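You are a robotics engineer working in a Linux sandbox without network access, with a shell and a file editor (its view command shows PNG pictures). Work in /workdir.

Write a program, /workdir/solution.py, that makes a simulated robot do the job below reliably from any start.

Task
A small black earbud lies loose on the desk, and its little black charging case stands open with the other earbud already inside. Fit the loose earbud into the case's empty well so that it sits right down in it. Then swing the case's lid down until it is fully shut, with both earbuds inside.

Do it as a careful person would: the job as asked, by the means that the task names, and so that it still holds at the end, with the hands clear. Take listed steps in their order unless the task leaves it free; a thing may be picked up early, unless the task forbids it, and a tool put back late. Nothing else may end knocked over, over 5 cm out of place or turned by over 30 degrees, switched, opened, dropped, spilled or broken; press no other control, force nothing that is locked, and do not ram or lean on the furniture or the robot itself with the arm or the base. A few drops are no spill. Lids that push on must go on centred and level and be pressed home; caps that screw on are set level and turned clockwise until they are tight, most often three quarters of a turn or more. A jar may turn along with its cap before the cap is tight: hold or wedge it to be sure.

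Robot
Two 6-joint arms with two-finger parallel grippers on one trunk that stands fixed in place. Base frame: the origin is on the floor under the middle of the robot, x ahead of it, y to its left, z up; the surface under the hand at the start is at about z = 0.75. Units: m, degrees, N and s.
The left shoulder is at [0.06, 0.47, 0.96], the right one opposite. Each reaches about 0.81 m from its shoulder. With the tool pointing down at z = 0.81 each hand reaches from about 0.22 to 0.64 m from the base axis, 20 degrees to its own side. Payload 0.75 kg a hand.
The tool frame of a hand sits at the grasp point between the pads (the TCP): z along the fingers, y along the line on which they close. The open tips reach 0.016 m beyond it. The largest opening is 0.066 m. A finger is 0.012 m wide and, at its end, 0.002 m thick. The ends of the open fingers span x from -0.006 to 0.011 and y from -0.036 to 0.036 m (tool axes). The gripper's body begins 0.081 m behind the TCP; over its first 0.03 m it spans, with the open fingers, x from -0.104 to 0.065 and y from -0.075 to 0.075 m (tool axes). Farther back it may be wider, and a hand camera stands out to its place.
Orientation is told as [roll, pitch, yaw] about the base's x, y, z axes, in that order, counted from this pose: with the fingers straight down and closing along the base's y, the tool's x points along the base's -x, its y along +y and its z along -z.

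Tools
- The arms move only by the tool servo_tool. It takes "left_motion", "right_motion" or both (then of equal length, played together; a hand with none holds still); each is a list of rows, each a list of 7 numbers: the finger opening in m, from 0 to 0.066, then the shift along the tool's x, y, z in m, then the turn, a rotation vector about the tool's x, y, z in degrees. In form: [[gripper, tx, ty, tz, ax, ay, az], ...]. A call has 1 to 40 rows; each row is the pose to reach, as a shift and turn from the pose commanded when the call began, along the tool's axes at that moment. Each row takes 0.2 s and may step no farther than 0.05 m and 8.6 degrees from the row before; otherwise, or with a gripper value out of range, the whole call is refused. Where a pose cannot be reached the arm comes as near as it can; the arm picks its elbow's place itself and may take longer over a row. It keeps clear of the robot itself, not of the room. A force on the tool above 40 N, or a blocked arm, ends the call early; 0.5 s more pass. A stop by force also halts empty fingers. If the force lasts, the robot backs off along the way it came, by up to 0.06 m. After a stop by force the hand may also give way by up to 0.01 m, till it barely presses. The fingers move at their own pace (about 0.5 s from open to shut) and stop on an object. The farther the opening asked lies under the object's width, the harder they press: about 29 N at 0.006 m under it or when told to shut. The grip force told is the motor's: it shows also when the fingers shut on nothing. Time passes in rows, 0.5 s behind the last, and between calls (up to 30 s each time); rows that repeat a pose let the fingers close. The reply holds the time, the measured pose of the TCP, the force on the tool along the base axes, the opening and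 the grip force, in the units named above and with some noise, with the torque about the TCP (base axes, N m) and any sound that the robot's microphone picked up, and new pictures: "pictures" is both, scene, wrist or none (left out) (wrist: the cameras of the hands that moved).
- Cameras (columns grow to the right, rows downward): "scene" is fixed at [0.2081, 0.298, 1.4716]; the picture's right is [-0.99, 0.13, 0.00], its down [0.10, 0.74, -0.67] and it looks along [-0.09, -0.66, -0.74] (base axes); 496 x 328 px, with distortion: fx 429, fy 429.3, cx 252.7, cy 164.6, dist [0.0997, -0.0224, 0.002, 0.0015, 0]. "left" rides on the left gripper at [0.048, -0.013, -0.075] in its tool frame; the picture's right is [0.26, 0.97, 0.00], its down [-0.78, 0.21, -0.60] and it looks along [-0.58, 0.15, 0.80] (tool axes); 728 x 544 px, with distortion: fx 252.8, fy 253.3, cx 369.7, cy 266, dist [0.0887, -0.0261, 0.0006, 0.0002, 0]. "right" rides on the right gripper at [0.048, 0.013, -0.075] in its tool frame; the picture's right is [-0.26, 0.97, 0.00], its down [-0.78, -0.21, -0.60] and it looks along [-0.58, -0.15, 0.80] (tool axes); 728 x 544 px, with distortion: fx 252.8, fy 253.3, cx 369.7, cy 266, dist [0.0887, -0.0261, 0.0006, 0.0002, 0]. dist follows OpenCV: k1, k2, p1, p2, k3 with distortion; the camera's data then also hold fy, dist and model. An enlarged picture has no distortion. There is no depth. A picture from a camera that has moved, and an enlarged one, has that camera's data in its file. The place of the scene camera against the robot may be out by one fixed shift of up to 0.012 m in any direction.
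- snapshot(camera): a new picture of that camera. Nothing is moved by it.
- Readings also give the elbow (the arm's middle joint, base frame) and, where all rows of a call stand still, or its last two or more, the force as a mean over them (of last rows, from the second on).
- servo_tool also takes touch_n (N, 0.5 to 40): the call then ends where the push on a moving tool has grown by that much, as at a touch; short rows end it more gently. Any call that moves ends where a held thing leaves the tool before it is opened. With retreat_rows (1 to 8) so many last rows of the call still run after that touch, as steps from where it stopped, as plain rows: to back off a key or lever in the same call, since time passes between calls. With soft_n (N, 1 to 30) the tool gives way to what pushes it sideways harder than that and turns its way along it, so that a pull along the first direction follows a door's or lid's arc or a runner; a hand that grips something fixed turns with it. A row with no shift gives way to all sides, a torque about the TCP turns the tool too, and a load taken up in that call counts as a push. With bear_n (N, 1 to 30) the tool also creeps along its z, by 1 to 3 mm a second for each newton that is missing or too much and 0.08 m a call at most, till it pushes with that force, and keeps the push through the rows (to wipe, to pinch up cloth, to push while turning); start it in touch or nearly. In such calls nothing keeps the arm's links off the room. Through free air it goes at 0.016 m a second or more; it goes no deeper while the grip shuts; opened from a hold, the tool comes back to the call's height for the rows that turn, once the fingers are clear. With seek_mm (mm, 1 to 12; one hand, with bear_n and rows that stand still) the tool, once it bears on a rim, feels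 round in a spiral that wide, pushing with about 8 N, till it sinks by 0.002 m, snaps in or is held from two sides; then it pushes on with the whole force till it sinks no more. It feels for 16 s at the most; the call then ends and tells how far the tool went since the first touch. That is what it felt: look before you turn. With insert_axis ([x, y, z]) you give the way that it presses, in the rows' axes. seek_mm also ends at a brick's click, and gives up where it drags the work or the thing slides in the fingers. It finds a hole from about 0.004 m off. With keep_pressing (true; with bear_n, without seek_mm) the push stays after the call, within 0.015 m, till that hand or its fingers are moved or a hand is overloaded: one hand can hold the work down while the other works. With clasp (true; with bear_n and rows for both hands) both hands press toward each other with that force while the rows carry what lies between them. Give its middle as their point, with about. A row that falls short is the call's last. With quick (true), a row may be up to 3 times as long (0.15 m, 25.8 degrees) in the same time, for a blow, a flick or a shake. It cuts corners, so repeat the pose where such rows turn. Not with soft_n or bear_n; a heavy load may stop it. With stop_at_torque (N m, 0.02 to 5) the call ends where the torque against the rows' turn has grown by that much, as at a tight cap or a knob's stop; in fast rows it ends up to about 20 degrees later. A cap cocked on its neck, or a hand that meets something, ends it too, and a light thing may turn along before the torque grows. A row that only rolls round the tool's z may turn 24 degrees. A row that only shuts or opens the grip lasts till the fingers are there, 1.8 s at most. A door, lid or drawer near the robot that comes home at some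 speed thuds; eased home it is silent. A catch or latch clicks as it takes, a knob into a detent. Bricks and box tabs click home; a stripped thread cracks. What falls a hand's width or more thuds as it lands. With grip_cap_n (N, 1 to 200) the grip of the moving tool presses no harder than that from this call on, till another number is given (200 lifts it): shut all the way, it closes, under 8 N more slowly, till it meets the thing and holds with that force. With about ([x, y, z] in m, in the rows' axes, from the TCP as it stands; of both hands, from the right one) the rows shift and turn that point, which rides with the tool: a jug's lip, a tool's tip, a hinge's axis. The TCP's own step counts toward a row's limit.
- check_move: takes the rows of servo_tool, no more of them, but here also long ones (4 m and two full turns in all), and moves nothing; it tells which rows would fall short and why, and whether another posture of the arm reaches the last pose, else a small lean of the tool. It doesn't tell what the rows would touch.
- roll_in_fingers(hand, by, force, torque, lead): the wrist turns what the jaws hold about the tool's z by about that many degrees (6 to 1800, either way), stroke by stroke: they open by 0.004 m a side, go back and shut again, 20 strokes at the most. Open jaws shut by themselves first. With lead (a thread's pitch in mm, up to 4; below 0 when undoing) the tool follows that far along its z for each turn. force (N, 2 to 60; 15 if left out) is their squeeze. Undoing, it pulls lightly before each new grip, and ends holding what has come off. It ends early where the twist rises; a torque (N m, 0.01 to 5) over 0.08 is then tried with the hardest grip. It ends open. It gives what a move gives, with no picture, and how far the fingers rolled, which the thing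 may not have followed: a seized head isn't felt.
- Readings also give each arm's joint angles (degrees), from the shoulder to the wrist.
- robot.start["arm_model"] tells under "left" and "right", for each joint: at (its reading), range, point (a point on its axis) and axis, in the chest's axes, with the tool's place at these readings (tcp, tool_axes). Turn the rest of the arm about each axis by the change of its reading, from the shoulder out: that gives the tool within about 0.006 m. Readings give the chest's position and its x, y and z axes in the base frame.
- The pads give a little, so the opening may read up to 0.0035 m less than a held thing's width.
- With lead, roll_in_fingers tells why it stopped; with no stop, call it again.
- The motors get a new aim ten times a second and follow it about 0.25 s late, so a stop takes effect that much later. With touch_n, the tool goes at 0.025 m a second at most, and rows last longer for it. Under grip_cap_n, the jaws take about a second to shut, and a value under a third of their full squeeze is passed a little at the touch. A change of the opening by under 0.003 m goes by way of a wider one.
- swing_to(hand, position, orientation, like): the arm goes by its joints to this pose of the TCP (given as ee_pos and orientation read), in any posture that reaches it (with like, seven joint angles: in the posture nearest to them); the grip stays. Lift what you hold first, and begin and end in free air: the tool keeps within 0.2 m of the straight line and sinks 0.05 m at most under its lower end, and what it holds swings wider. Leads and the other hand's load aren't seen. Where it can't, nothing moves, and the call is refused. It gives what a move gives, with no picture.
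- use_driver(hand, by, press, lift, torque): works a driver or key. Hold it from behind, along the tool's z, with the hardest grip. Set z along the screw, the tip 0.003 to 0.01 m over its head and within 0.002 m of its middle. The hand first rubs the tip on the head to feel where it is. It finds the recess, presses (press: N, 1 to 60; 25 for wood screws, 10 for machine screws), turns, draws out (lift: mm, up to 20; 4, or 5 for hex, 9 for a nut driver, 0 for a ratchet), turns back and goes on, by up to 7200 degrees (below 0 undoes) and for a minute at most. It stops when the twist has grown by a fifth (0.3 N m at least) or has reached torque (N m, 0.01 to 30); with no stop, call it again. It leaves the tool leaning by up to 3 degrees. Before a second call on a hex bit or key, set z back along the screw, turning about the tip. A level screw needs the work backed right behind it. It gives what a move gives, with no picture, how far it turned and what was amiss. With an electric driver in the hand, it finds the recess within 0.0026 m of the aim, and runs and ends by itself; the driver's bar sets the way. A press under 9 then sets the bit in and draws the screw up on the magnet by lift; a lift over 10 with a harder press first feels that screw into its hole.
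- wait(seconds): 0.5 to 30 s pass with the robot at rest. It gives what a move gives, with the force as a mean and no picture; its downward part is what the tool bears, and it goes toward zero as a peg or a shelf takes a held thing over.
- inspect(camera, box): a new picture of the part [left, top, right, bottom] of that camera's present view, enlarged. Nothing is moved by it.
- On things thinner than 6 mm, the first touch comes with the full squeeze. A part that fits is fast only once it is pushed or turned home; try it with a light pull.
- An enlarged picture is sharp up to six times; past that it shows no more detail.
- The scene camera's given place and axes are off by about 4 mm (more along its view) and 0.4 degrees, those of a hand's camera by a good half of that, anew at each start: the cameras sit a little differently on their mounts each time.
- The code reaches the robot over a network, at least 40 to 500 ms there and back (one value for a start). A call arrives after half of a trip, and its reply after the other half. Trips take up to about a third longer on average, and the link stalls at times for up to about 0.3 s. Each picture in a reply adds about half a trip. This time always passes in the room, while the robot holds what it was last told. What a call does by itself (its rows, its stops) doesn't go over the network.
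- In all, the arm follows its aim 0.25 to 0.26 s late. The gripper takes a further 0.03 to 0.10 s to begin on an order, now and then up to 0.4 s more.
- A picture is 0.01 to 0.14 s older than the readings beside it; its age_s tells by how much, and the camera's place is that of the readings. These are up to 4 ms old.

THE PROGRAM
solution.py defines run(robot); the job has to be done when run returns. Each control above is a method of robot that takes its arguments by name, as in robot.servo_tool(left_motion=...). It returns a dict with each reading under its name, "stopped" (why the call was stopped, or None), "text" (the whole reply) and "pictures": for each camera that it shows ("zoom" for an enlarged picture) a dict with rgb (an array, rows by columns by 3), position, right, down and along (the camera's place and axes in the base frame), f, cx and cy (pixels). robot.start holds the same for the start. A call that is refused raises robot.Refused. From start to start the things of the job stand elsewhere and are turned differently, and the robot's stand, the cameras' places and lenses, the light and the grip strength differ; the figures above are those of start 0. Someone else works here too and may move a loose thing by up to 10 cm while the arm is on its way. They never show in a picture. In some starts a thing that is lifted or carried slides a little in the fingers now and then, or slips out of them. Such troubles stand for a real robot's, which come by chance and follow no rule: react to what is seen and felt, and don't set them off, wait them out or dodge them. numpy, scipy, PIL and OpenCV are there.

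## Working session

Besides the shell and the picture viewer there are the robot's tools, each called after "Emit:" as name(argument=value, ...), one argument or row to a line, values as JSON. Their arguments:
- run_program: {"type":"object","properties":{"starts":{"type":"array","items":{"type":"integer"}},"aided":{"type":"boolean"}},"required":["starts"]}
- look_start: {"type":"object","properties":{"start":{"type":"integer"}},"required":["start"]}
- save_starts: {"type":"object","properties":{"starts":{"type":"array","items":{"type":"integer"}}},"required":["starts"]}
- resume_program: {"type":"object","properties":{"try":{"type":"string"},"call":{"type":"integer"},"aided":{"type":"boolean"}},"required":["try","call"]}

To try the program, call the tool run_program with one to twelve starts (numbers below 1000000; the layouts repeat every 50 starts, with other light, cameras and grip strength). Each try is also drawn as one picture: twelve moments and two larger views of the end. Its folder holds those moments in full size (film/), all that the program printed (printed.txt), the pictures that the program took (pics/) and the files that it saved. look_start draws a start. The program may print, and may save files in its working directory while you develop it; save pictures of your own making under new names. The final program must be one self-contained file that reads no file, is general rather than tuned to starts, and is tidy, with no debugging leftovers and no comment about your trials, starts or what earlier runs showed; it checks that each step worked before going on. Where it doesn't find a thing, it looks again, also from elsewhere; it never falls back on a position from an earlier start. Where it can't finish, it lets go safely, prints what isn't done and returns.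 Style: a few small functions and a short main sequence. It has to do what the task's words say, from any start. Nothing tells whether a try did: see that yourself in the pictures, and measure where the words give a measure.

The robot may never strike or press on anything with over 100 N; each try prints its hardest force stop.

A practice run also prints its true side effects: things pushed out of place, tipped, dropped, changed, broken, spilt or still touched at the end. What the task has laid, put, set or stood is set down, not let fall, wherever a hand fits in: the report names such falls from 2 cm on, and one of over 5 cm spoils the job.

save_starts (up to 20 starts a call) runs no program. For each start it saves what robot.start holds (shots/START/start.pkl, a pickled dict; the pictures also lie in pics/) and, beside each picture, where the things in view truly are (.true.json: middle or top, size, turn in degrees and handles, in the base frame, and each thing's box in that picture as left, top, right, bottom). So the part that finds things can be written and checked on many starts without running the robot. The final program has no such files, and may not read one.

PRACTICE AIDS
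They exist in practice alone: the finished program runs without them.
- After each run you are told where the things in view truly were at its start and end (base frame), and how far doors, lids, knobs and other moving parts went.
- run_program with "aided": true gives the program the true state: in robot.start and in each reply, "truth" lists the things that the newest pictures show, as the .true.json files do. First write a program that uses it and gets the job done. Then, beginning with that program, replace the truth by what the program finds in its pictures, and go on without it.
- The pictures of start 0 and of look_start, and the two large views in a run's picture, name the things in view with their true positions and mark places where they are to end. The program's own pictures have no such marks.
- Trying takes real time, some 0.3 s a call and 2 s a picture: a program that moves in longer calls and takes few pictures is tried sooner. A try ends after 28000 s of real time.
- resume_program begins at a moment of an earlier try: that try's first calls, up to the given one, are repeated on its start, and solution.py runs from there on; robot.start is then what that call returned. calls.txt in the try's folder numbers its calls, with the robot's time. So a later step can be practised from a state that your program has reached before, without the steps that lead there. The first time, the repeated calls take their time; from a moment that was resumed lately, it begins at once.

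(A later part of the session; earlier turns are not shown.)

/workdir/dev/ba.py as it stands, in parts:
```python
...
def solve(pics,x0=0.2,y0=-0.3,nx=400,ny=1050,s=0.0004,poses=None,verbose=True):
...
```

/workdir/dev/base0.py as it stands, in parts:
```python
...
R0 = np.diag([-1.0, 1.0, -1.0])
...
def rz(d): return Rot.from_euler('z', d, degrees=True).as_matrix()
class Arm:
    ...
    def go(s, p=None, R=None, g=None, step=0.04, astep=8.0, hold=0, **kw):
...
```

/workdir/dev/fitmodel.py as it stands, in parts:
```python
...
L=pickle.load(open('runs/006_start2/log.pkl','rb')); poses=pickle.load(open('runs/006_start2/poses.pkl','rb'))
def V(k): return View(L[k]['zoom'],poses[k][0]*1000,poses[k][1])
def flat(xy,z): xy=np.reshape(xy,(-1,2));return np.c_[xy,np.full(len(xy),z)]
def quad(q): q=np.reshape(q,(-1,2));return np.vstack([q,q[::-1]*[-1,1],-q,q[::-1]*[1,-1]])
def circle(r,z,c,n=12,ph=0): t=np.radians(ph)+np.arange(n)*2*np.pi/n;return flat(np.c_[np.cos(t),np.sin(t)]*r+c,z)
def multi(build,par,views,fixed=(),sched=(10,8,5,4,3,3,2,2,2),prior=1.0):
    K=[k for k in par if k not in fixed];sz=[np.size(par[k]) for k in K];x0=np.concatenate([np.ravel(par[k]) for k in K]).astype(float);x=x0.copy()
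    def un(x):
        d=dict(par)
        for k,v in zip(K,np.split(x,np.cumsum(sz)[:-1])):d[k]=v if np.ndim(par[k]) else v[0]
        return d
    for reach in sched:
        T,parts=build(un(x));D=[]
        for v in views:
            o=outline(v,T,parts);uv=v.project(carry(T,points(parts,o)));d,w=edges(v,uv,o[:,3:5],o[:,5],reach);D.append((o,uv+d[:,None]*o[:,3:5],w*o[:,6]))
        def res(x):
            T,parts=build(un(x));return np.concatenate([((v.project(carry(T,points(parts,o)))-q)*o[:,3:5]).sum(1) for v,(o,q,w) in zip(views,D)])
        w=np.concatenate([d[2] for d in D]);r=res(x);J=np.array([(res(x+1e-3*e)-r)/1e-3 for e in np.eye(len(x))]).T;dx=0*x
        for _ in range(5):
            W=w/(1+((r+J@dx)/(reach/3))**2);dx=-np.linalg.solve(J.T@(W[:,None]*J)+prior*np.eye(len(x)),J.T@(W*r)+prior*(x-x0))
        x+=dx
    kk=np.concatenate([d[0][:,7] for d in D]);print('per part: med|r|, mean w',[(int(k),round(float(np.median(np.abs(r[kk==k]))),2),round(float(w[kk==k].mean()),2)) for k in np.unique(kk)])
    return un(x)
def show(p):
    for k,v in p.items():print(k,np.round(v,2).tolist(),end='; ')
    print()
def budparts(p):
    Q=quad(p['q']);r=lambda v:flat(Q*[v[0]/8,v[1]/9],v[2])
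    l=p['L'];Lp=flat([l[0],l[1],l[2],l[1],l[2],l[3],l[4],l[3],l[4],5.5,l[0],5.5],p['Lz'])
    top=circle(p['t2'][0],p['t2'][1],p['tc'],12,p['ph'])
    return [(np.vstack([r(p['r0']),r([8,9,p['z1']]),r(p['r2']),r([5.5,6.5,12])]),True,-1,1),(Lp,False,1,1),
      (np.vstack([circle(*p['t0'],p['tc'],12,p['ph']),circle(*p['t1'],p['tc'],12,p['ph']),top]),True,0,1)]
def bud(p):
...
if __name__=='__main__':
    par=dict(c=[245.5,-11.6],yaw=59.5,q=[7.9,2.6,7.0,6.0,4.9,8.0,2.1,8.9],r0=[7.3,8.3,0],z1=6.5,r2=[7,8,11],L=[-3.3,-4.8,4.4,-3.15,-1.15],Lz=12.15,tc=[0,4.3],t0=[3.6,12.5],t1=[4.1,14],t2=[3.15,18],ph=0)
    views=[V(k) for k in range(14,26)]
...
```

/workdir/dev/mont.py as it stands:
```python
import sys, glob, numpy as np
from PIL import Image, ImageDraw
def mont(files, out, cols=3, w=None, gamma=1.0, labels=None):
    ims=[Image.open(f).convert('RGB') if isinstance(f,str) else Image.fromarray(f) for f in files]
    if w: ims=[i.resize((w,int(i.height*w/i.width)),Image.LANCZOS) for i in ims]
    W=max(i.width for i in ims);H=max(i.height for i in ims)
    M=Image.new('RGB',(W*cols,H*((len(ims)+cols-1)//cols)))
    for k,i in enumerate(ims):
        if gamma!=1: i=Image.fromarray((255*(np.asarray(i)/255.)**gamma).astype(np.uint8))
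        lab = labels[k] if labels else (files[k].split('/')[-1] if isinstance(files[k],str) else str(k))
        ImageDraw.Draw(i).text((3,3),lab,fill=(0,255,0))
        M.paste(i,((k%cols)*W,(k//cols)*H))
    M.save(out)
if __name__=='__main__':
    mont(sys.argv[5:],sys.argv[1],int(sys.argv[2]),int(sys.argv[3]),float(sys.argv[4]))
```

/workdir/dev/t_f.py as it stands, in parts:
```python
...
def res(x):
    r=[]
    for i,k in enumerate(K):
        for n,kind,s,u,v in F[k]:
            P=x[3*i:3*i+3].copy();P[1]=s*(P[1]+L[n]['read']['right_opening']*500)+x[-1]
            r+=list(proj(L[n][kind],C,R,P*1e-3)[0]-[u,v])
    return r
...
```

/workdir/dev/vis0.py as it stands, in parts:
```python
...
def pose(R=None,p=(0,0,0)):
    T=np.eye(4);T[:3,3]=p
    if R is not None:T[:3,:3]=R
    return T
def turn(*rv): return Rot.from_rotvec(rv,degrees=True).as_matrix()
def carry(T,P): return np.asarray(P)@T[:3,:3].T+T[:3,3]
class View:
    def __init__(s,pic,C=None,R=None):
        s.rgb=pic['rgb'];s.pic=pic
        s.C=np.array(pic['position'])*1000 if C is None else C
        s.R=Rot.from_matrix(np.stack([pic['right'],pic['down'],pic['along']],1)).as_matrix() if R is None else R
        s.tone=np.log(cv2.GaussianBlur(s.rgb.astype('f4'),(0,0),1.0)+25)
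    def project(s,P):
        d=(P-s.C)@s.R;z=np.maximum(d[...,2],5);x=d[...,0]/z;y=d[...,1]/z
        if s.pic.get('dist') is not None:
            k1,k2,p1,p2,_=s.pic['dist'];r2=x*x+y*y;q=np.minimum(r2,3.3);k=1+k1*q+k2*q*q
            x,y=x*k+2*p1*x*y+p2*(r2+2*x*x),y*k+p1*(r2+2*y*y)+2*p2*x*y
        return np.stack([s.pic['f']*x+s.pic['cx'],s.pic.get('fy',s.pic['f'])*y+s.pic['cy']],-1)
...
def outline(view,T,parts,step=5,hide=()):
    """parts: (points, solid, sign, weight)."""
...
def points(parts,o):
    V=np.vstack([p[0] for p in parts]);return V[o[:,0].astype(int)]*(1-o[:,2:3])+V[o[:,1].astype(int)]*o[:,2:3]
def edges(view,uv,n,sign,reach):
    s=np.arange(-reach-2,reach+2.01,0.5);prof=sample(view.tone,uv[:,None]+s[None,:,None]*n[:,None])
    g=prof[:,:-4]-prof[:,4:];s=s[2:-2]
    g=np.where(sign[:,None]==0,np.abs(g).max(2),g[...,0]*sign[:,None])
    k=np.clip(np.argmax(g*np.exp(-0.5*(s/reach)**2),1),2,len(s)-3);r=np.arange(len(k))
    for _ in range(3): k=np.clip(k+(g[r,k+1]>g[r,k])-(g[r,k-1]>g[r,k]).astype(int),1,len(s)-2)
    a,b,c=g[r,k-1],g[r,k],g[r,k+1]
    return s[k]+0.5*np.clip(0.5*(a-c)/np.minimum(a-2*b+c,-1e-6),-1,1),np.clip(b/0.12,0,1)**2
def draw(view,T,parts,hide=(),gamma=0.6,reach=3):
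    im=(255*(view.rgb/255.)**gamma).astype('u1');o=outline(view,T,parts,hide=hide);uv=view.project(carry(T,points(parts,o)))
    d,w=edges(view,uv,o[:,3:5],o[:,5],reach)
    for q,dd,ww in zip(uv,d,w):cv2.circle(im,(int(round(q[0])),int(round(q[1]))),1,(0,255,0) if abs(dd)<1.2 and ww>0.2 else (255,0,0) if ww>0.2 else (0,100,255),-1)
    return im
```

View /workdir/pics/m.png

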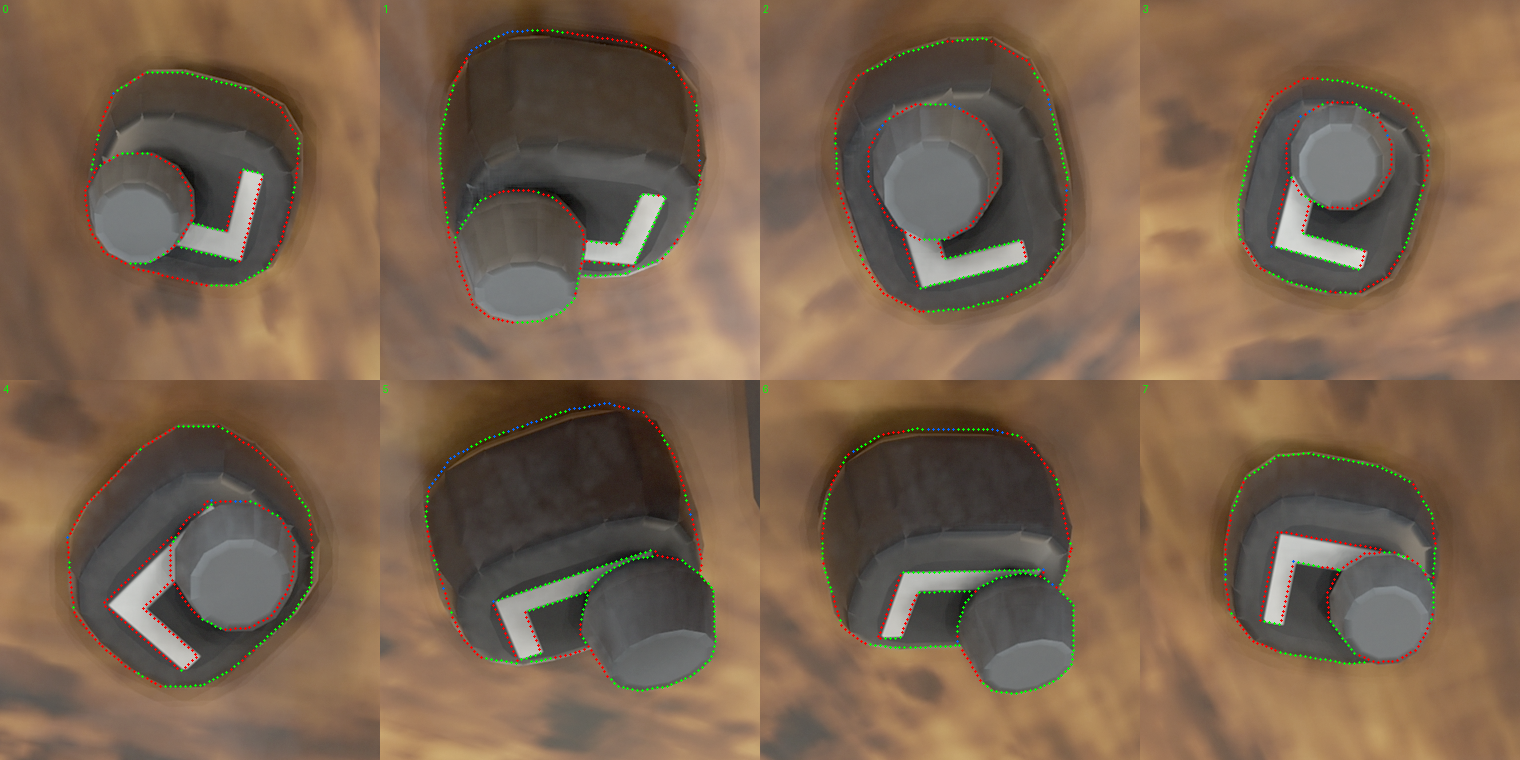

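```bash
cd /workdir; python3 - <<'E'
s=open('dev/vis0.py').read()
s=s.replace("s.tone=np.log(cv2.GaussianBlur(s.rgb.astype('f4'),(0,0),1.0)+25)","s.tone=cv2.GaussianBlur(s.rgb.astype('f4'),(0,0),1.0)")
s=s.replace("g=prof[:,:-4]-prof[:,4:];","g=(prof[:,:-4]-prof[:,4:])/(prof.mean((1,2),keepdims=True)+25);")
s=s.replace("np.clip(b/0.12,0,1)**2","np.clip(b/0.1,0,1)**2")
open('dev/vis0.py','w').write(s)
s=open('dev/fitmodel.py').read()
s=s.replace("    K=[k for k in par","    par=dict(par);par.setdefault('shift',np.zeros(2*len(views)))\n    def sh(x):\n        for v,d in zip(views,un(x)['shift'].reshape(-1,2)):\n            if not hasattr(v,'C0'):v.C0=v.C\n            v.C=v.C0+v.R[:,:2]@d*0.05\n    K=[k for k in par")
s=s.replace("T,parts=build(un(x))","sh(x);T,parts=build(un(x))")
s=s.replace("    for k,v in p.items():print","    for k,v in p.items():\n        if k!='shift':print")
s=s.replace("r(p['r0']),r([8,9,p['z1']])","r(p['r0']),r([8,9,p['z1']])").replace("top]),True,0,1)]","top]),True,0,1),(circle(*p['t3'],p['tc'],12,p['ph']),False,1,1)]").replace("t2=[3.15,18]","t2=[3.4,17.6],t3=[3.1,18]")
s=s.replace("c=[245.5,-11.6],yaw=59.5","c=[245.3,-11.3],yaw=60.5").replace("r0=[7.3,8.3,0]","r0=[7.3,8.3,1.2]").replace("L=[-3.3,-4.8,4.4,-3.15,-1.15]","L=[-3.7,-5.2,4.1,-3.6,-1.5]").replace("tc=[0,4.3]","tc=[0,3.9]")
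open('dev/fitmodel.py','w').write(s)
E
python3 dev/fitmodel.py
cat > dev/fitcase.py <<'E'
import sys; sys.path.insert(0,'dev')
from fitmodel import *
def rounded(a,b,r,z,n=6):
    t=np.linspace(0,np.pi/2,n);return flat(quad(np.c_[a-r+r*np.cos(t),b-r+r*np.sin(t)]),z)
B=pickle.load(open('dev/budpar.pkl','rb'))
def caseparts(p):
    lid=pose(p=[0,*p['hinge']])@pose(turn(-105,0,0))@pose(p=[0,-p['hinge'][0],-p['hinge'][1]])
    rim=rounded(*p['out']);lidrim=carry(lid,rounded(*p['lid0']))
    l=p['dL'];dL=flat([l[0],l[1],l[2],l[1],l[2],l[3],l[4],l[3],l[4],l[5],l[0],l[5]],p['dz'])
    r=p['bR'];bR=flat([r[0],r[1],r[2],r[1],r[2],r[3],r[4],r[3],r[5],r[1],r[6],r[1],r[7],r[3],r[7]+2,3,r[7],5.4,r[0],5.4],p['bz'])+[15,0,0]
    bp=budparts(B);tip=bp[2][0]+[p['rb'][0],p['rb'][1],4]
    return [(np.vstack([rim,rounded(*p['mid']),rounded(*p['low'])]),True,-1,1),
      (rounded(*p['in']),False,-1,1),
      (circle(p['pin'][3],p['pin'][4],[p['pin'][0],p['pin'][2]],8),False,1,1),(circle(p['pin'][3],p['pin'][4],[p['pin'][1],p['pin'][2]],8),False,1,1),
      (dL,False,1,1),(bR,False,1,1),(tip,True,0,1),
      (np.vstack([lidrim,carry(lid,rounded(*p['lid1'])),carry(lid,rounded(*p['lid2']))]),True,-1,1)]
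def caseparts2(p):
    P=caseparts(p)
    return P
def case(p): return pose(turn(0,0,p['yaw']),[*p['c'],750]),caseparts(p)
import vis0
if __name__=='__main__':
    par={'c':[280.1,-144.0],'yaw':-87.5,'out':[31.2,16.6,11.8,19],'in':[29.7,15.1,10.3,19],'mid':[31.2,16.6,11.8,6],'low':[28,13.5,9,0.5],'pin':[-18,-12,-4.8,0.75,4.2],'dL':[-4.3,-1.75,-1.4,-1.1,-3.6,1.6],'dz':12.1,
     'bR':[-4.1,-4.15,-2.2,-0.6,0,2.0,4.0,1.9],'bz':16.1,'rb':[15,0],'hinge':[17,19],'lid0':[31.2,16.6,11.8,19.2],'lid1':[31.2,16.6,11.8,26],'lid2':[28,13.5,9,30]}
    views=[V(k) for k in [0,1,2,3,4,9,10,11]]
    par=multi(case,par,views);show(par);par=multi(case,par,views);show(par);pickle.dump(par,open('dev/casepar.pkl','wb'))
    T,parts=case(par)
    mont([draw(v,T,parts) for v in views[:2]+views[3:5]],'pics/m2.png',2)
E
python3 dev/fitcase.py
```

```text
per part: med|r|, mean w [(0, 0.88, 0.93), (1, 0.09, 1.0), (2, 0.23, 0.95), (3, 1.11, 0.58)]
c [245.34, -11.26]; yaw 60.52; q [7.82, 3.01, 7.05, 5.97, 5.01, 8.08, 2.32, 8.85]; r0 [7.5, 8.37, 2.03]; z1 7.17; r2 [7.28, 8.23, 10.86]; L [-3.66, -5.16, 4.05, -3.52, -1.5]; Lz 11.99; tc [0.03, 3.88]; t0 [3.42, 12.0]; t1 [4.41, 13.95]; t2 [3.49, 17.62]; t3 [3.44, 17.88]; ph -0.21; 
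per part: med|r|, mean w [(0, 0.52, 0.95), (1, 0.08, 1.0), (2, 0.22, 0.95), (3, 1.05, 0.58)]
c [245.36, -11.28]; yaw 60.53; q [7.74, 3.17, 6.98, 5.97, 4.86, 8.09, 1.9, 8.85]; r0 [7.86, 8.71, 3.03]; z1 8.04; r2 [7.33, 8.24, 10.87]; L [-3.66, -5.14, 4.05, -3.5, -1.49]; Lz 12.0; tc [0.03, 3.9]; t0 [3.42, 12.01]; t1 [4.41, 13.95]; t2 [3.49, 17.62]; t3 [3.44, 17.88]; ph -0.19; 
per part: med|r|, mean w [(0, 0.32, 0.97), (1, 0.47, 0.98), (2, 0.11, 1.0), (3, 0.23, 1.0), (4, 0.09, 1.0), (5, 0.09, 1.0), (6, 0.22, 1.0), (7, 0.42, 0.89)]
c [280.21, -143.91]; yaw -87.24; out [31.2, 16.67, 11.53, 18.33]; in [29.63, 14.76, 10.22, 18.99]; mid [30.93, 16.2, 11.57, 7.51]; low [28.0, 13.5, 9.0, 0.5]; pin [-17.57, -11.69, -3.93, 0.75, 4.63]; dL [-3.93, -1.72, -1.35, -1.11, -3.18, 1.76]; dz 11.39; bR [-4.13, -4.38, -2.26, -1.02, -0.14, 1.9, 4.01, 1.87]; bz 16.04; rb [14.7, 0.03]; hinge [16.91, 18.59]; lid0 [31.16, 15.0, 9.06, 19.11]; lid1 [30.93, 16.29, 11.65, 27.26]; lid2 [29.39, 15.28, 10.72, 29.0]; 
per part: med|r|, mean w [(0, 0.32, 0.97), (1, 0.47, 0.98), (2, 0.11, 1.0), (3, 0.27, 1.0), (4, 0.07, 1.0), (5, 0.09, 1.0), (6, 0.19, 1.0), (7, 0.4, 0.89)]
c [280.21, -143.92]; yaw -87.24; out [31.2, 16.67, 11.52, 18.3]; in [29.64, 14.76, 10.22, 18.96]; mid [30.96, 16.23, 11.63, 7.62]; low [28.0, 13.5, 9.0, 0.5]; pin [-17.58, -11.69, -3.93, 0.75, 4.59]; dL [-3.93, -1.72, -1.35, -1.11, -3.18, 1.76]; dz 11.36; bR [-4.12, -4.39, -2.26, -1.02, -0.13, 1.91, 4.01, 1.88]; bz 16.01; rb [14.7, 0.03]; hinge [16.88, 18.55]; lid0 [31.16, 14.95, 9.02, 19.1]; lid1 [30.93, 16.33, 11.66, 27.27]; lid2 [29.55, 15.33, 11.04, 29.0]; 
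```

View /workdir/pics/m2.png

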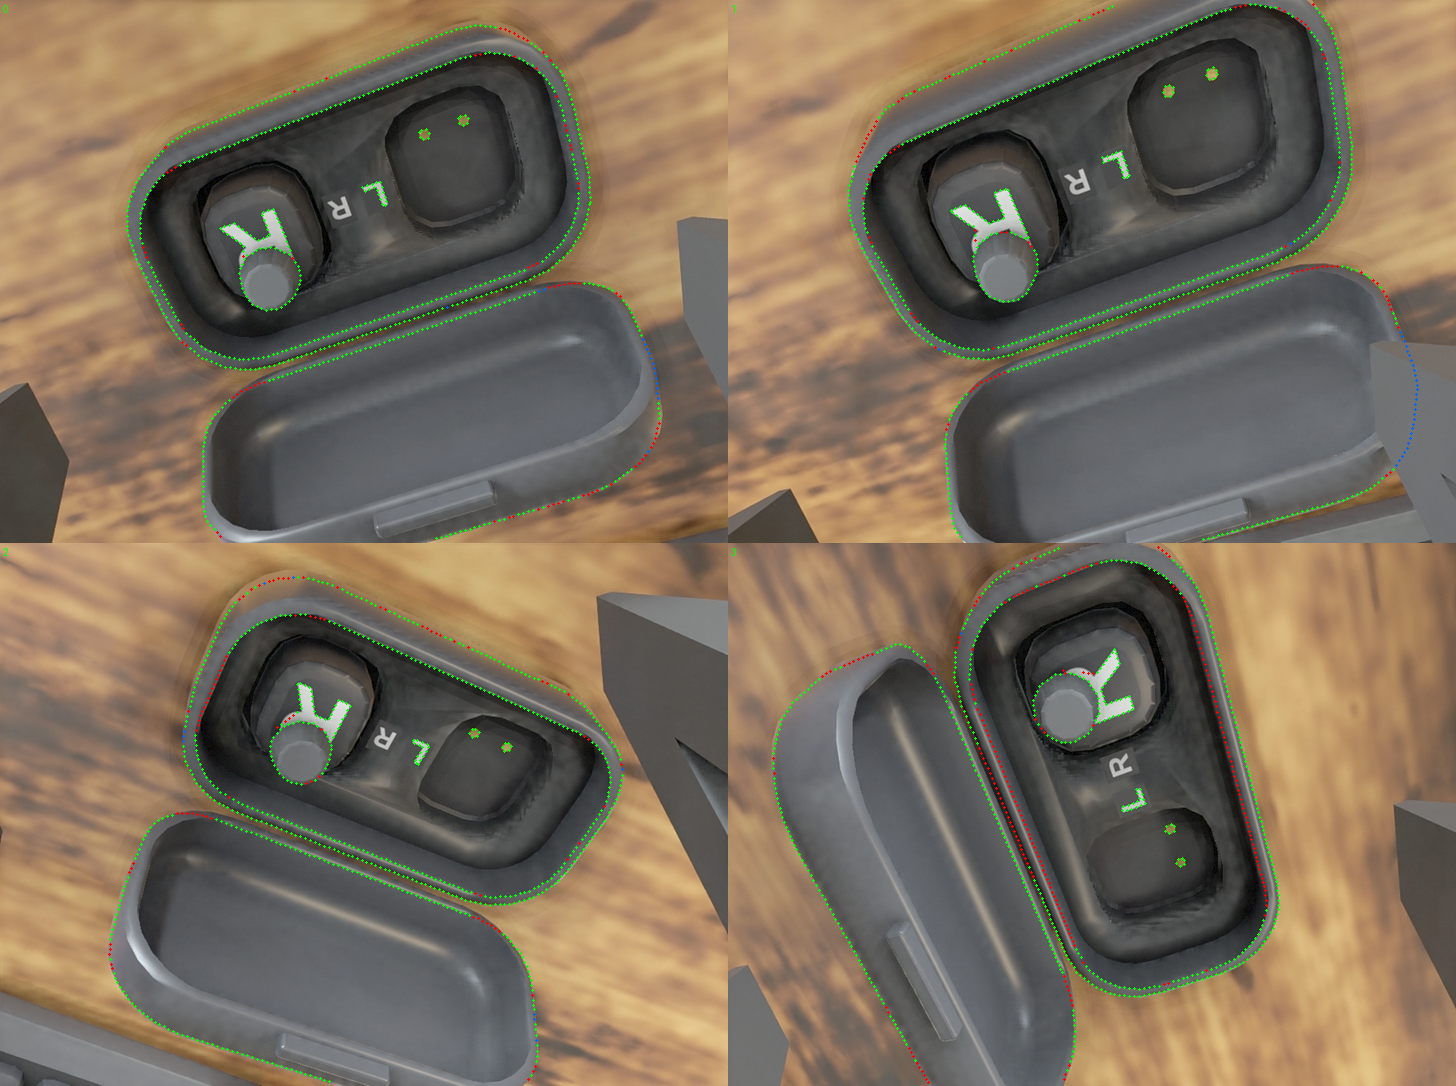

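```bash
cd /workdir; cat > dev/fitfinger.py <<'E'
import sys; sys.path.insert(0,'dev')
from fitmodel import *
C=np.array([47.65,12.8,-74.59]);R=Rot.from_matrix([[-0.2575, -0.7756, -0.5764], [0.9663, -0.2067, -0.1535], [-0.0001, -0.5965, 0.8026]]).as_matrix()
def fparts(p,op):
    w,t=p['tip'];u=np.reshape(p['up'],(4,2))
    P=np.vstack([flat([w,p['gap'],-w,p['gap'],w,t,-w,t],0),flat(u,-30)])
    base=np.vstack([flat(u*[1.1,1]+[0,0],-27),flat([[25,7],[-30,8],[28,45],[-30,45]],-70)])
    return [((X+[0,op/2,0])*[1,s,1],True,-1,wt) for X,wt in((P,1),(base,0)) for s in(-1,1)]
if __name__=='__main__':
    par=dict(o=[2.3,-1.8,18.8],tip=[4.9,1.7],gap=0.3,up=[11,3.5,-15,3.5,11,15,-15,15])
    I=[26,27,28,29,30];views=[View(L[k]['zoom'],C,R) for k in I];ops=[L[k]['read']['right_opening']*1000 for k in I]
    K=list(par);sz=[np.size(par[k]) for k in K];x0=np.concatenate([np.ravel(par[k]) for k in K]).astype(float);x=x0.copy()
    un=lambda x:{k:(v if len(v)>1 else v[0]) for k,v in zip(K,np.split(x,np.cumsum(sz)[:-1]))}
    for reach in (40,30,20,12,8,5,4,3,3,2,2):
        p=un(x);D=[]
        for v,op in zip(views,ops):
            T=pose(p=p['o']);parts=fparts(p,op);o=outline(v,T,parts,3);uv=v.project(carry(T,points(parts,o)));d,w=edges(v,uv,o[:,3:5],o[:,5],reach);D.append((o,uv+d[:,None]*o[:,3:5],w))
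        def res(x):
            p=un(x);return np.concatenate([((v.project(carry(pose(p=p['o']),points(fparts(p,op),o)))-q)*o[:,3:5]).sum(1) for v,op,(o,q,w) in zip(views,ops,D)])
        w=np.concatenate([d[2] for d in D]);r=res(x);J=np.array([(res(x+1e-3*e)-r)/1e-3 for e in np.eye(len(x))]).T;dx=0*x
        for _ in range(5):
            W=w/(1+((r+J@dx)/(reach/3))**2);dx=-np.linalg.solve(J.T@(W[:,None]*J)+.1*np.eye(len(x)),J.T@(W*r)+.1*(x-x0))
        x+=dx
    p=un(x);show(p);print(np.median(abs(r)))
    mont([draw(v,pose(p=p['o']),fparts(p,op)) for v,op in zip(views,ops)][:4],'pics/m.png',2,600)
E
python3 dev/fitfinger.py
```

```text
o [3.16, -1.6, 16.96]; tip [4.99, 1.49]; gap -0.17; up [11.0, 3.5, -15.22, 2.68, 10.88, 15.15, -14.99, 15.0]; 
0.37600069301549577
```

View /workdir/pics/m.png

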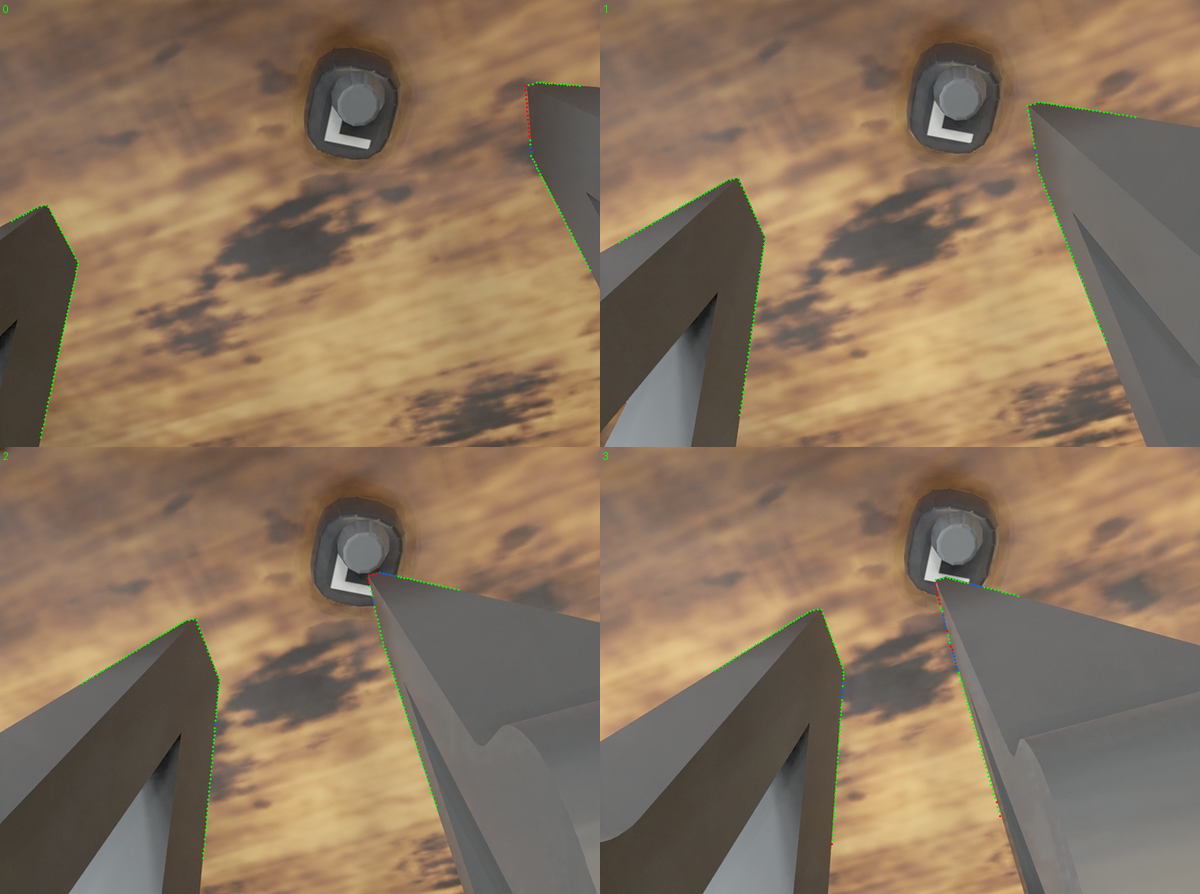

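```bash
cd /workdir; python3 - <<'E'
import pickle,numpy as np
P=pickle.load(open('runs/006_start2/poses.pkl','rb'))
pickle.dump(P,open('runs/006_start2/poses_raw.pkl','wb'))
c=np.array([0.28021,-0.14392,0.75])
pickle.dump([(c+(C-c)*1.021,R) for C,R in P],open('runs/006_start2/poses.pkl','wb'))
E
cat > dev/fit3.py <<'E'
import sys; sys.path.insert(0,'dev')
from fitcase import *
def bparts(p):
    Q=quad(p['q']);r=lambda v:flat(Q*v[0],v[1])
    l=p['L'];Lp=flat([l[0],l[1],l[2],l[1],l[2],l[3],l[4],l[3],l[4],5.3,l[0],5.3],p['Lz'])
    return [(np.vstack([r(p['r0']),r([1,p['z1'][0]]),r([1,p['z1'][1]]),r(p['r2']),r([.7,12.2])]),True,-1,1),(Lp,False,1,1),
      (np.vstack([circle(*p[k],[0,p['tc']],12) for k in('t0','t1','t2')]),True,0,1)]
par=dict(c=[244.6,-8.5],yaw=60.5,q=[7.9,3.24,7.13,6.1,4.96,8.26,1.94,9.04],r0=[.88,0.6],z1=[4,8.2],r2=[.916,11.1],L=[-3.74,-5.25,4.13,-3.57,-1.52],Lz=12.25,tc=3.98,t0=[3.5,12.25],t1=[4.5,14.25],t2=[3.5,18.2])
views=[V(k) for k in range(14,26)];b=lambda p:(pose(turn(0,0,p['yaw']),[*p['c'],750]),bparts(p))
par=multi(b,par,views,sched=(5,4,3,3,2,2,2),prior=4);show(par)
import fitcase; fitcase.budparts=lambda B:bparts(par)
cp=pickle.load(open('dev/casepar.pkl','rb'));cp={k:(np.array(v)*1.021 if k not in('c','yaw','shift') else v) for k,v in cp.items()}
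cp['lid0']=np.array([31.85,17,11.8,19.2]);cp['hinge']=np.array([17.3,19.]);cp['rb']=np.array([15.,0])
views=[V(k) for k in [0,1,2,3,4,9,10,11]];cp=multi(case,cp,views,fixed=('lid0',),sched=(5,4,3,3,2,2,2));show(cp)
# stand edge
from ba import ortho
ims=[]
for k in (26,17,7,22):
    ims.append(cv2.resize(L[k]['full']['rgb'],None,fx=.7,fy=.7))
mont(ims,'pics/m.png',2,None,.6)
E
python3 dev/fit3.py
```

```text
per part: med|r|, mean w [(0, 0.57, 0.93), (1, 0.17, 1.0), (2, 0.3, 0.96)]
c [244.64, -8.49]; yaw 60.4; q [7.84, 3.23, 7.09, 5.99, 4.94, 8.14, 1.97, 8.91]; r0 [0.82, -0.18]; z1 [3.62, 8.64]; r2 [0.93, 11.08]; L [-3.75, -5.23, 4.14, -3.55, -1.54]; Lz 12.24; tc 4.0; t0 [3.49, 12.25]; t1 [4.5, 14.25]; t2 [3.51, 18.25]; 
per part: med|r|, mean w [(0, 0.31, 0.97), (1, 0.47, 0.98), (2, 0.12, 1.0), (3, 0.23, 1.0), (4, 0.06, 1.0), (5, 0.08, 1.0), (6, 0.18, 1.0), (7, 0.68, 0.76)]
c [280.22, -143.92]; yaw -87.25; out [31.87, 17.02, 11.76, 18.64]; in [30.28, 15.08, 10.45, 19.29]; mid [31.6, 16.57, 11.83, 7.65]; low [28.59, 13.78, 9.19, 0.51]; pin [-17.95, -11.93, -4.03, 0.77, 4.64]; dL [-4.02, -1.76, -1.38, -1.14, -3.24, 1.79]; dz 11.55; bR [-3.89, -4.47, -1.98, -1.04, 0.18, 2.26, 4.41, 2.23]; bz 16.3; rb [15.04, 0.01]; hinge [17.38, 18.85]; lid0 [31.85, 17.0, 11.8, 19.2]; lid1 [31.61, 16.57, 11.83, 27.51]; lid2 [30.24, 15.49, 11.42, 29.4]; 
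```

View /workdir/pics/m.png

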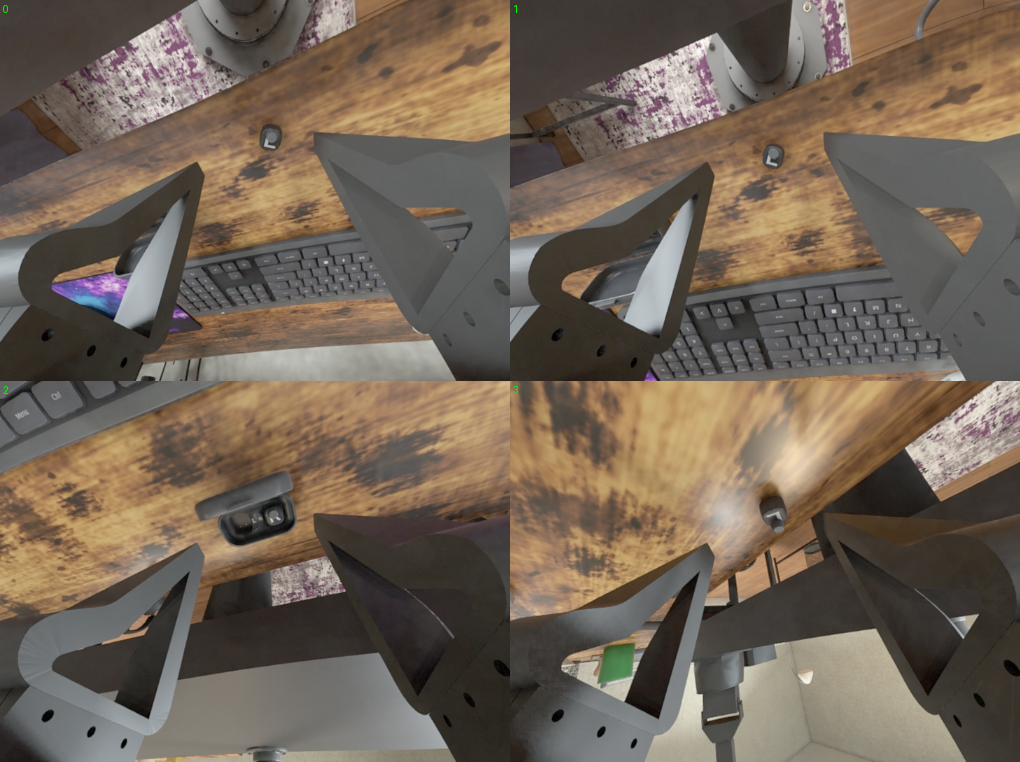

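```bash
cd /workdir; cat > dev/t_plat2.py <<'E'
import sys,pickle,numpy as np,cv2
sys.path.insert(0,'dev')
L=pickle.load(open('runs/006_start2/log.pkl','rb')); poses=pickle.load(open('runs/006_start2/poses.pkl','rb'))
def ray(k,u,v):
    p=L[k]['full'];K=np.array([[p['f'],0,p['cx']],[0,p['fy'],p['cy']],[0,0,1]]);x=cv2.undistortPoints(np.array([[[u/.7,v/.7]]],'f8'),K,np.array(p['dist']))[0,0]
    return poses[k][0],poses[k][1]@np.r_[x,1]
for k,u,v in [(26,80,65),(17,600-510,43),(7,280,667-381),(7,280,605-381),(22,770-510,637-381)]:
    o,d=ray(k,u,v);print(k,o.round(3),[(z,round(o[0]+d[0]*(z-o[2])/d[2],3)) for z in(.75,.78,.8,.82,.84)])
print('desk edge')
for k,u,v in [(26,200,100),(26,300,62),(26,40,172),(7,260,568-381)]:
    o,d=ray(k,u,v);print((o+d*(.75-o[2])/d[2]).round(3))
E
python3 dev/t_plat2.py
```

```text
26 [0.201 0.002 0.886] [(0.75, np.float64(0.168)), (0.78, np.float64(0.176)), (0.8, np.float64(0.18)), (0.82, np.float64(0.185)), (0.84, np.float64(0.19))]
17 [0.224 0.004 0.891] [(0.75, np.float64(0.147)), (0.78, np.float64(0.163)), (0.8, np.float64(0.174)), (0.82, np.float64(0.185)), (0.84, np.float64(0.196))]
7 [ 0.341 -0.166  0.906] [(0.75, np.float64(-0.033)), (0.78, np.float64(0.039)), (0.8, np.float64(0.087)), (0.82, np.float64(0.135)), (0.84, np.float64(0.183))]
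7 [ 0.341 -0.166  0.906] [(0.75, np.float64(0.15)), (0.78, np.float64(0.186)), (0.8, np.float64(0.211)), (0.82, np.float64(0.235)), (0.84, np.float64(0.26))]
22 [ 0.319 -0.065  0.831] [(0.75, np.float64(-3.026)), (0.78, np.float64(-1.786)), (0.8, np.float64(-0.959)), (0.82, np.float64(-0.132)), (0.84, np.float64(0.694))]
desk edge
[ 0.207 -0.048  0.75 ]
[0.208 0.021 0.75 ]
[ 0.217 -0.207  0.75 ]
[ 0.219 -0.129  0.75 ]
```

```bash
cd /workdir; cat > dev/e4.py <<'E'
def ry(d): return Rot.from_euler('y', d, degrees=True).as_matrix()
def run(robot):
    L = Arm(robot,'left'); A = Arm(robot,'right')
    L.go([0.3,0.25,1.0])
    A.go([0.28,-0.08,0.90], R0)
    f=open('out.txt','w')
    def chk(p,R,g=0.026):
        t=A.R.T@(np.array(p)-A.p);rv=Rot.from_matrix(A.R.T@R).as_rotvec(degrees=True);t0=t+A.R.T@[0,0,0.1]
        r=robot.check_move(right_motion=[[g,*map(float,t0),*map(float,rv)],[g,*map(float,t),*map(float,rv)]]);return r['text'].replace('\n',' | ')
    for x in (0.206,0.23):
        for yaw in (-90,-45,0,45,90,135,179):
            print(x,yaw,chk([x,-0.08,0.773],rz(yaw)@R0),file=f)
    for lean in (10,20,30):
        for yaw in (0,45,90): print('lean',lean,yaw,chk([0.206,-0.08,0.773],ry(lean)@rz(yaw)@R0),file=f)
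    A.go([0.28,-0.04,0.86], R0,g=0.026)
    L.go([0.28,0.2,0.93], rz(-90)@ry(-45)@R0)
    robot.snapshot(camera='left');robot.inspect(camera='left',box=[180,130,560,415])
    A.go(R=rz(90)@R0);robot.inspect(camera='left',box=[180,130,560,415])
    A.go([0.24,-0.04,0.82],R0);robot.inspect(camera='left',box=[180,130,560,415]);robot.snapshot(camera='scene')
E
cat dev/base0.py dev/e4.py > solution.py
```

```text
(no output)
```

Emit:
run_program(
  starts=[25],
)

```text
start 25: the program ran to its end; ended at 23 s after 34 calls; force stops 0; side effects: none; picture: runs/008_start25/film.png
truly, at the start (base frame, m): left earbud middle [0.206, -0.082, 0.759], turned 130.0 degrees; left earbud well top [0.23, -0.135, 0.754], turned -88.0 degrees; earbud case lid middle [0.259, -0.15, 0.784], turned to 105.0 degrees (shut 0.0, open 105.0); keyboard menu key middle [0.337, -0.038, 0.759], slid to -0.0 (shut 0.0, open 0.002); keyboard right control key middle [0.336, -0.066, 0.759], slid to -0.0 (shut 0.0, open 0.002); keyboard right alt key middle [0.339, -0.01, 0.759], slid to -0.0 (shut 0.0, open 0.002); keyboard right shift key middle [0.355, -0.055, 0.759], slid to -0.0 (shut 0.0, open 0.002); keyboard left arrow key middle [0.334, -0.093, 0.759], slid to -0.0 (shut 0.0, open 0.002); keyboard slash key middle [0.357, -0.021, 0.759], slid to -0.0 (shut 0.0, open 0.002); keyboard dot key middle [0.358, -0.002, 0.759], slid to -0.0 (shut 0.0, open 0.002); keyboard down arrow key middle [0.333, -0.112, 0.759], slid to -0.0 (shut 0.0, open 0.002); keyboard enter key middle [0.373, -0.061, 0.759], slid to -0.0 (shut 0.0, open 0.002); keyboard quote key middle [0.375, -0.031, 0.759], slid to -0.0 (shut 0.0, open 0.002); keyboard comma key middle [0.359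, 0.016, 0.759], slid to -0.0 (shut 0.0, open 0.002); keyboard semicolon key middle [0.376, -0.012, 0.759], slid to -0.0 (shut 0.0, open 0.002); keyboard up arrow key middle [0.352, -0.113, 0.759], slid to -0.0 (shut 0.0, open 0.002)
truly, at the end (base frame, m): left earbud middle [0.206, -0.082, 0.759], turned 130.0 degrees; left earbud well top [0.23, -0.135, 0.754], turned -88.0 degrees; earbud case lid middle [0.259, -0.15, 0.784], turned to 105.0 degrees (shut 0.0, open 105.0); keyboard menu key middle [0.337, -0.038, 0.759], slid to -0.0 (shut 0.0, open 0.002); keyboard right control key middle [0.336, -0.066, 0.759], slid to -0.0 (shut 0.0, open 0.002); keyboard right alt key middle [0.339, -0.01, 0.759], slid to -0.0 (shut 0.0, open 0.002); keyboard left arrow key middle [0.334, -0.093, 0.759], slid to -0.0 (shut 0.0, open 0.002); earbud case middle [0.23, -0.15, 0.759], turned -90.0 degrees; keyboard down arrow key middle [0.333, -0.112, 0.759], slid to -0.0 (shut 0.0, open 0.002); keyboard right shift key middle [0.355, -0.055, 0.759], slid to -0.0 (shut 0.0, open 0.002); keyboard slash key middle [0.357, -0.021, 0.759], slid to -0.0 (shut 0.0, open 0.002); right earbud middle [0.23, -0.165, 0.763], turned -90.0 degrees; keyboard right arrow key middle [0.332, -0.13, 0.759], slid to -0.0 (shut 0.0, open 0.002); keyboard dot key middle [0.358, -0.002, 0.759], slid to -0.0 (shut 0.0, open 0.002); keyboard up arrow key middle [0.352, -0.113, 0.759], slid to -0.0 (shut 0.0, open 0.002); keyboard enter key middle [0.373, -0.061, 0.759], slid to -0.0 (shut 0.0, open 0.002)
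truly, parts that move: earbud case lid turns from 0 (shut) to 105 (open) degrees: 105 at the start, 105 to 105 on the way, 105 at the end; keyboard menu key slides from 0 (shut) to 2 (open) mm: -0 at the start, -0 to -0 on the way, -0 at the end; keyboard right control key slides from 0 (shut) to 2 (open) mm: -0 at the start, -0 to -0 on the way, -0 at the end; keyboard right alt key slides from 0 (shut) to 2 (open) mm: -0 at the start, -0 to -0 on the way, -0 at the end; keyboard right shift key slides from 0 (shut) to 2 (open) mm: -0 at the start, -0 to -0 on the way, -0 at the end; keyboard left arrow key slides from 0 (shut) to 2 (open) mm: -0 at the start, -0 to -0 on the way, -0 at the end; keyboard slash key slides from 0 (shut) to 2 (open) mm: -0 at the start, -0 to -0 on the way, -0 at the end; keyboard dot key slides from 0 (shut) to 2 (open) mm: -0 at the start, -0 to -0 on the way, -0 at the end
```

```bash
cd /workdir/runs/008_start25; cut -c1-420 out.txt; cd pics; python3 ../../../dev/mont.py /workdir/pics/m.png 2 640 0.6 $(ls *zoom.png) $(ls *scene.png | tail -1)
```

```text
0.206 -90 right hand would fall short: row 2 (row 2: the arm would meet the robot's body; short by 0.077 m and 0.0 degrees; no clear posture reaches the last pose from here)
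0.206 -45 right hand would fall short: row 2 (row 2: the arm would meet the robot's body; short by 0.076 m and 0.0 degrees; no clear posture reaches the last pose from here)
0.206 0 every row is in reach
0.206 45 right hand would fall short: row 2 (row 2: the arm would meet the robot's body; short by 0.076 m and 0.0 degrees; no clear posture reaches the last pose from here)
0.206 90 right hand would fall short: row 2 (row 2: the arm would meet the robot's body; short by 0.077 m and 0.0 degrees; no clear posture reaches the last pose from here)
0.206 135 right hand would fall short: row 2 (row 2: the arm would meet the robot's body; short by 0.065 m and 0.0 degrees; no clear posture reaches the last pose from here)
0.206 179 every row is in reach
0.23 -90 right hand would fall short: row 2 (row 2: the arm would meet the robot's body; short by 0.03 m and 0.0 degrees; no clear posture reaches the last pose from here; it does with the tool turned by [0.0, 15.0, 0.0] degrees about the base axes)
0.23 -45 right hand would fall short: row 2 (row 2: the arm would meet the robot's body; short by 0.022 m and 0.0 degrees; no clear posture reaches the last pose from here; it does with the tool turned by [-11.0, 11.0, 0.0] degrees about the base axes)
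0.23 0 every row is in reach
0.23 45 right hand would fall short: row 2 (row 2: the arm would meet the robot's body; short by 0.022 m and 0.0 degrees; no clear posture reaches the last pose from here; it does with the tool turned by [-11.0, 11.0, 0.0] degrees about the base axes)
0.23 90 right hand would fall short: row 2 (row 2: the arm would meet the robot's body; short by 0.031 m and 0.0 degrees; no clear posture reaches the last pose from here; it does with the tool turned by [-11.0, 11.0, 0.0] degrees about the base axes)
0.23 135 right hand would fall short: row 2 (row 2: the arm would meet the robot's body; short by 0.024 m and 0.0 degrees; no clear posture reaches the last pose from here; it does with the tool turned by [-11.0, 11.0, 0.0] degrees about the base axes)
0.23 179 every row is in reach
lean 10 0 every row is in reach
lean 10 45 right hand would fall short: row 2 (row 2: the arm would meet the robot's body; short by 0.071 m and 0.0 degrees; no clear posture reaches the last pose from here)
lean 10 90 right hand would fall short: row 2 (row 2: the arm would meet the robot's body; short by 0.071 m and 0.0 degrees; no clear posture reaches the last pose from here)
lean 20 0 every row is in reach
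lean 20 45 right hand would fall short: row 2 (row 2: the arm would meet the robot's body; short by 0.066 m and 0.0 degrees; no clear posture reaches the last pose from here)
lean 20 90 right hand would fall short: row 2 (row 2: the arm would meet the robot's body; short by 0.065 m and 0.0 degrees; no clear posture reaches the last pose from here)
lean 30 0 every row is in reach
lean 30 45 right hand would fall short: row 2 (row 2: the arm would meet the robot's body; short by 0.061 m and 0.0 degrees; no clear posture reaches the last pose from here; it does with the tool turned by [0.0, 30.0, 0.0] degrees about the base axes)
lean 30 90 right hand would fall short: row 2 (row 2: the arm would meet the robot's body; short by 0.059 m and 0.0 degrees; no clear posture reaches the last pose from here)
```

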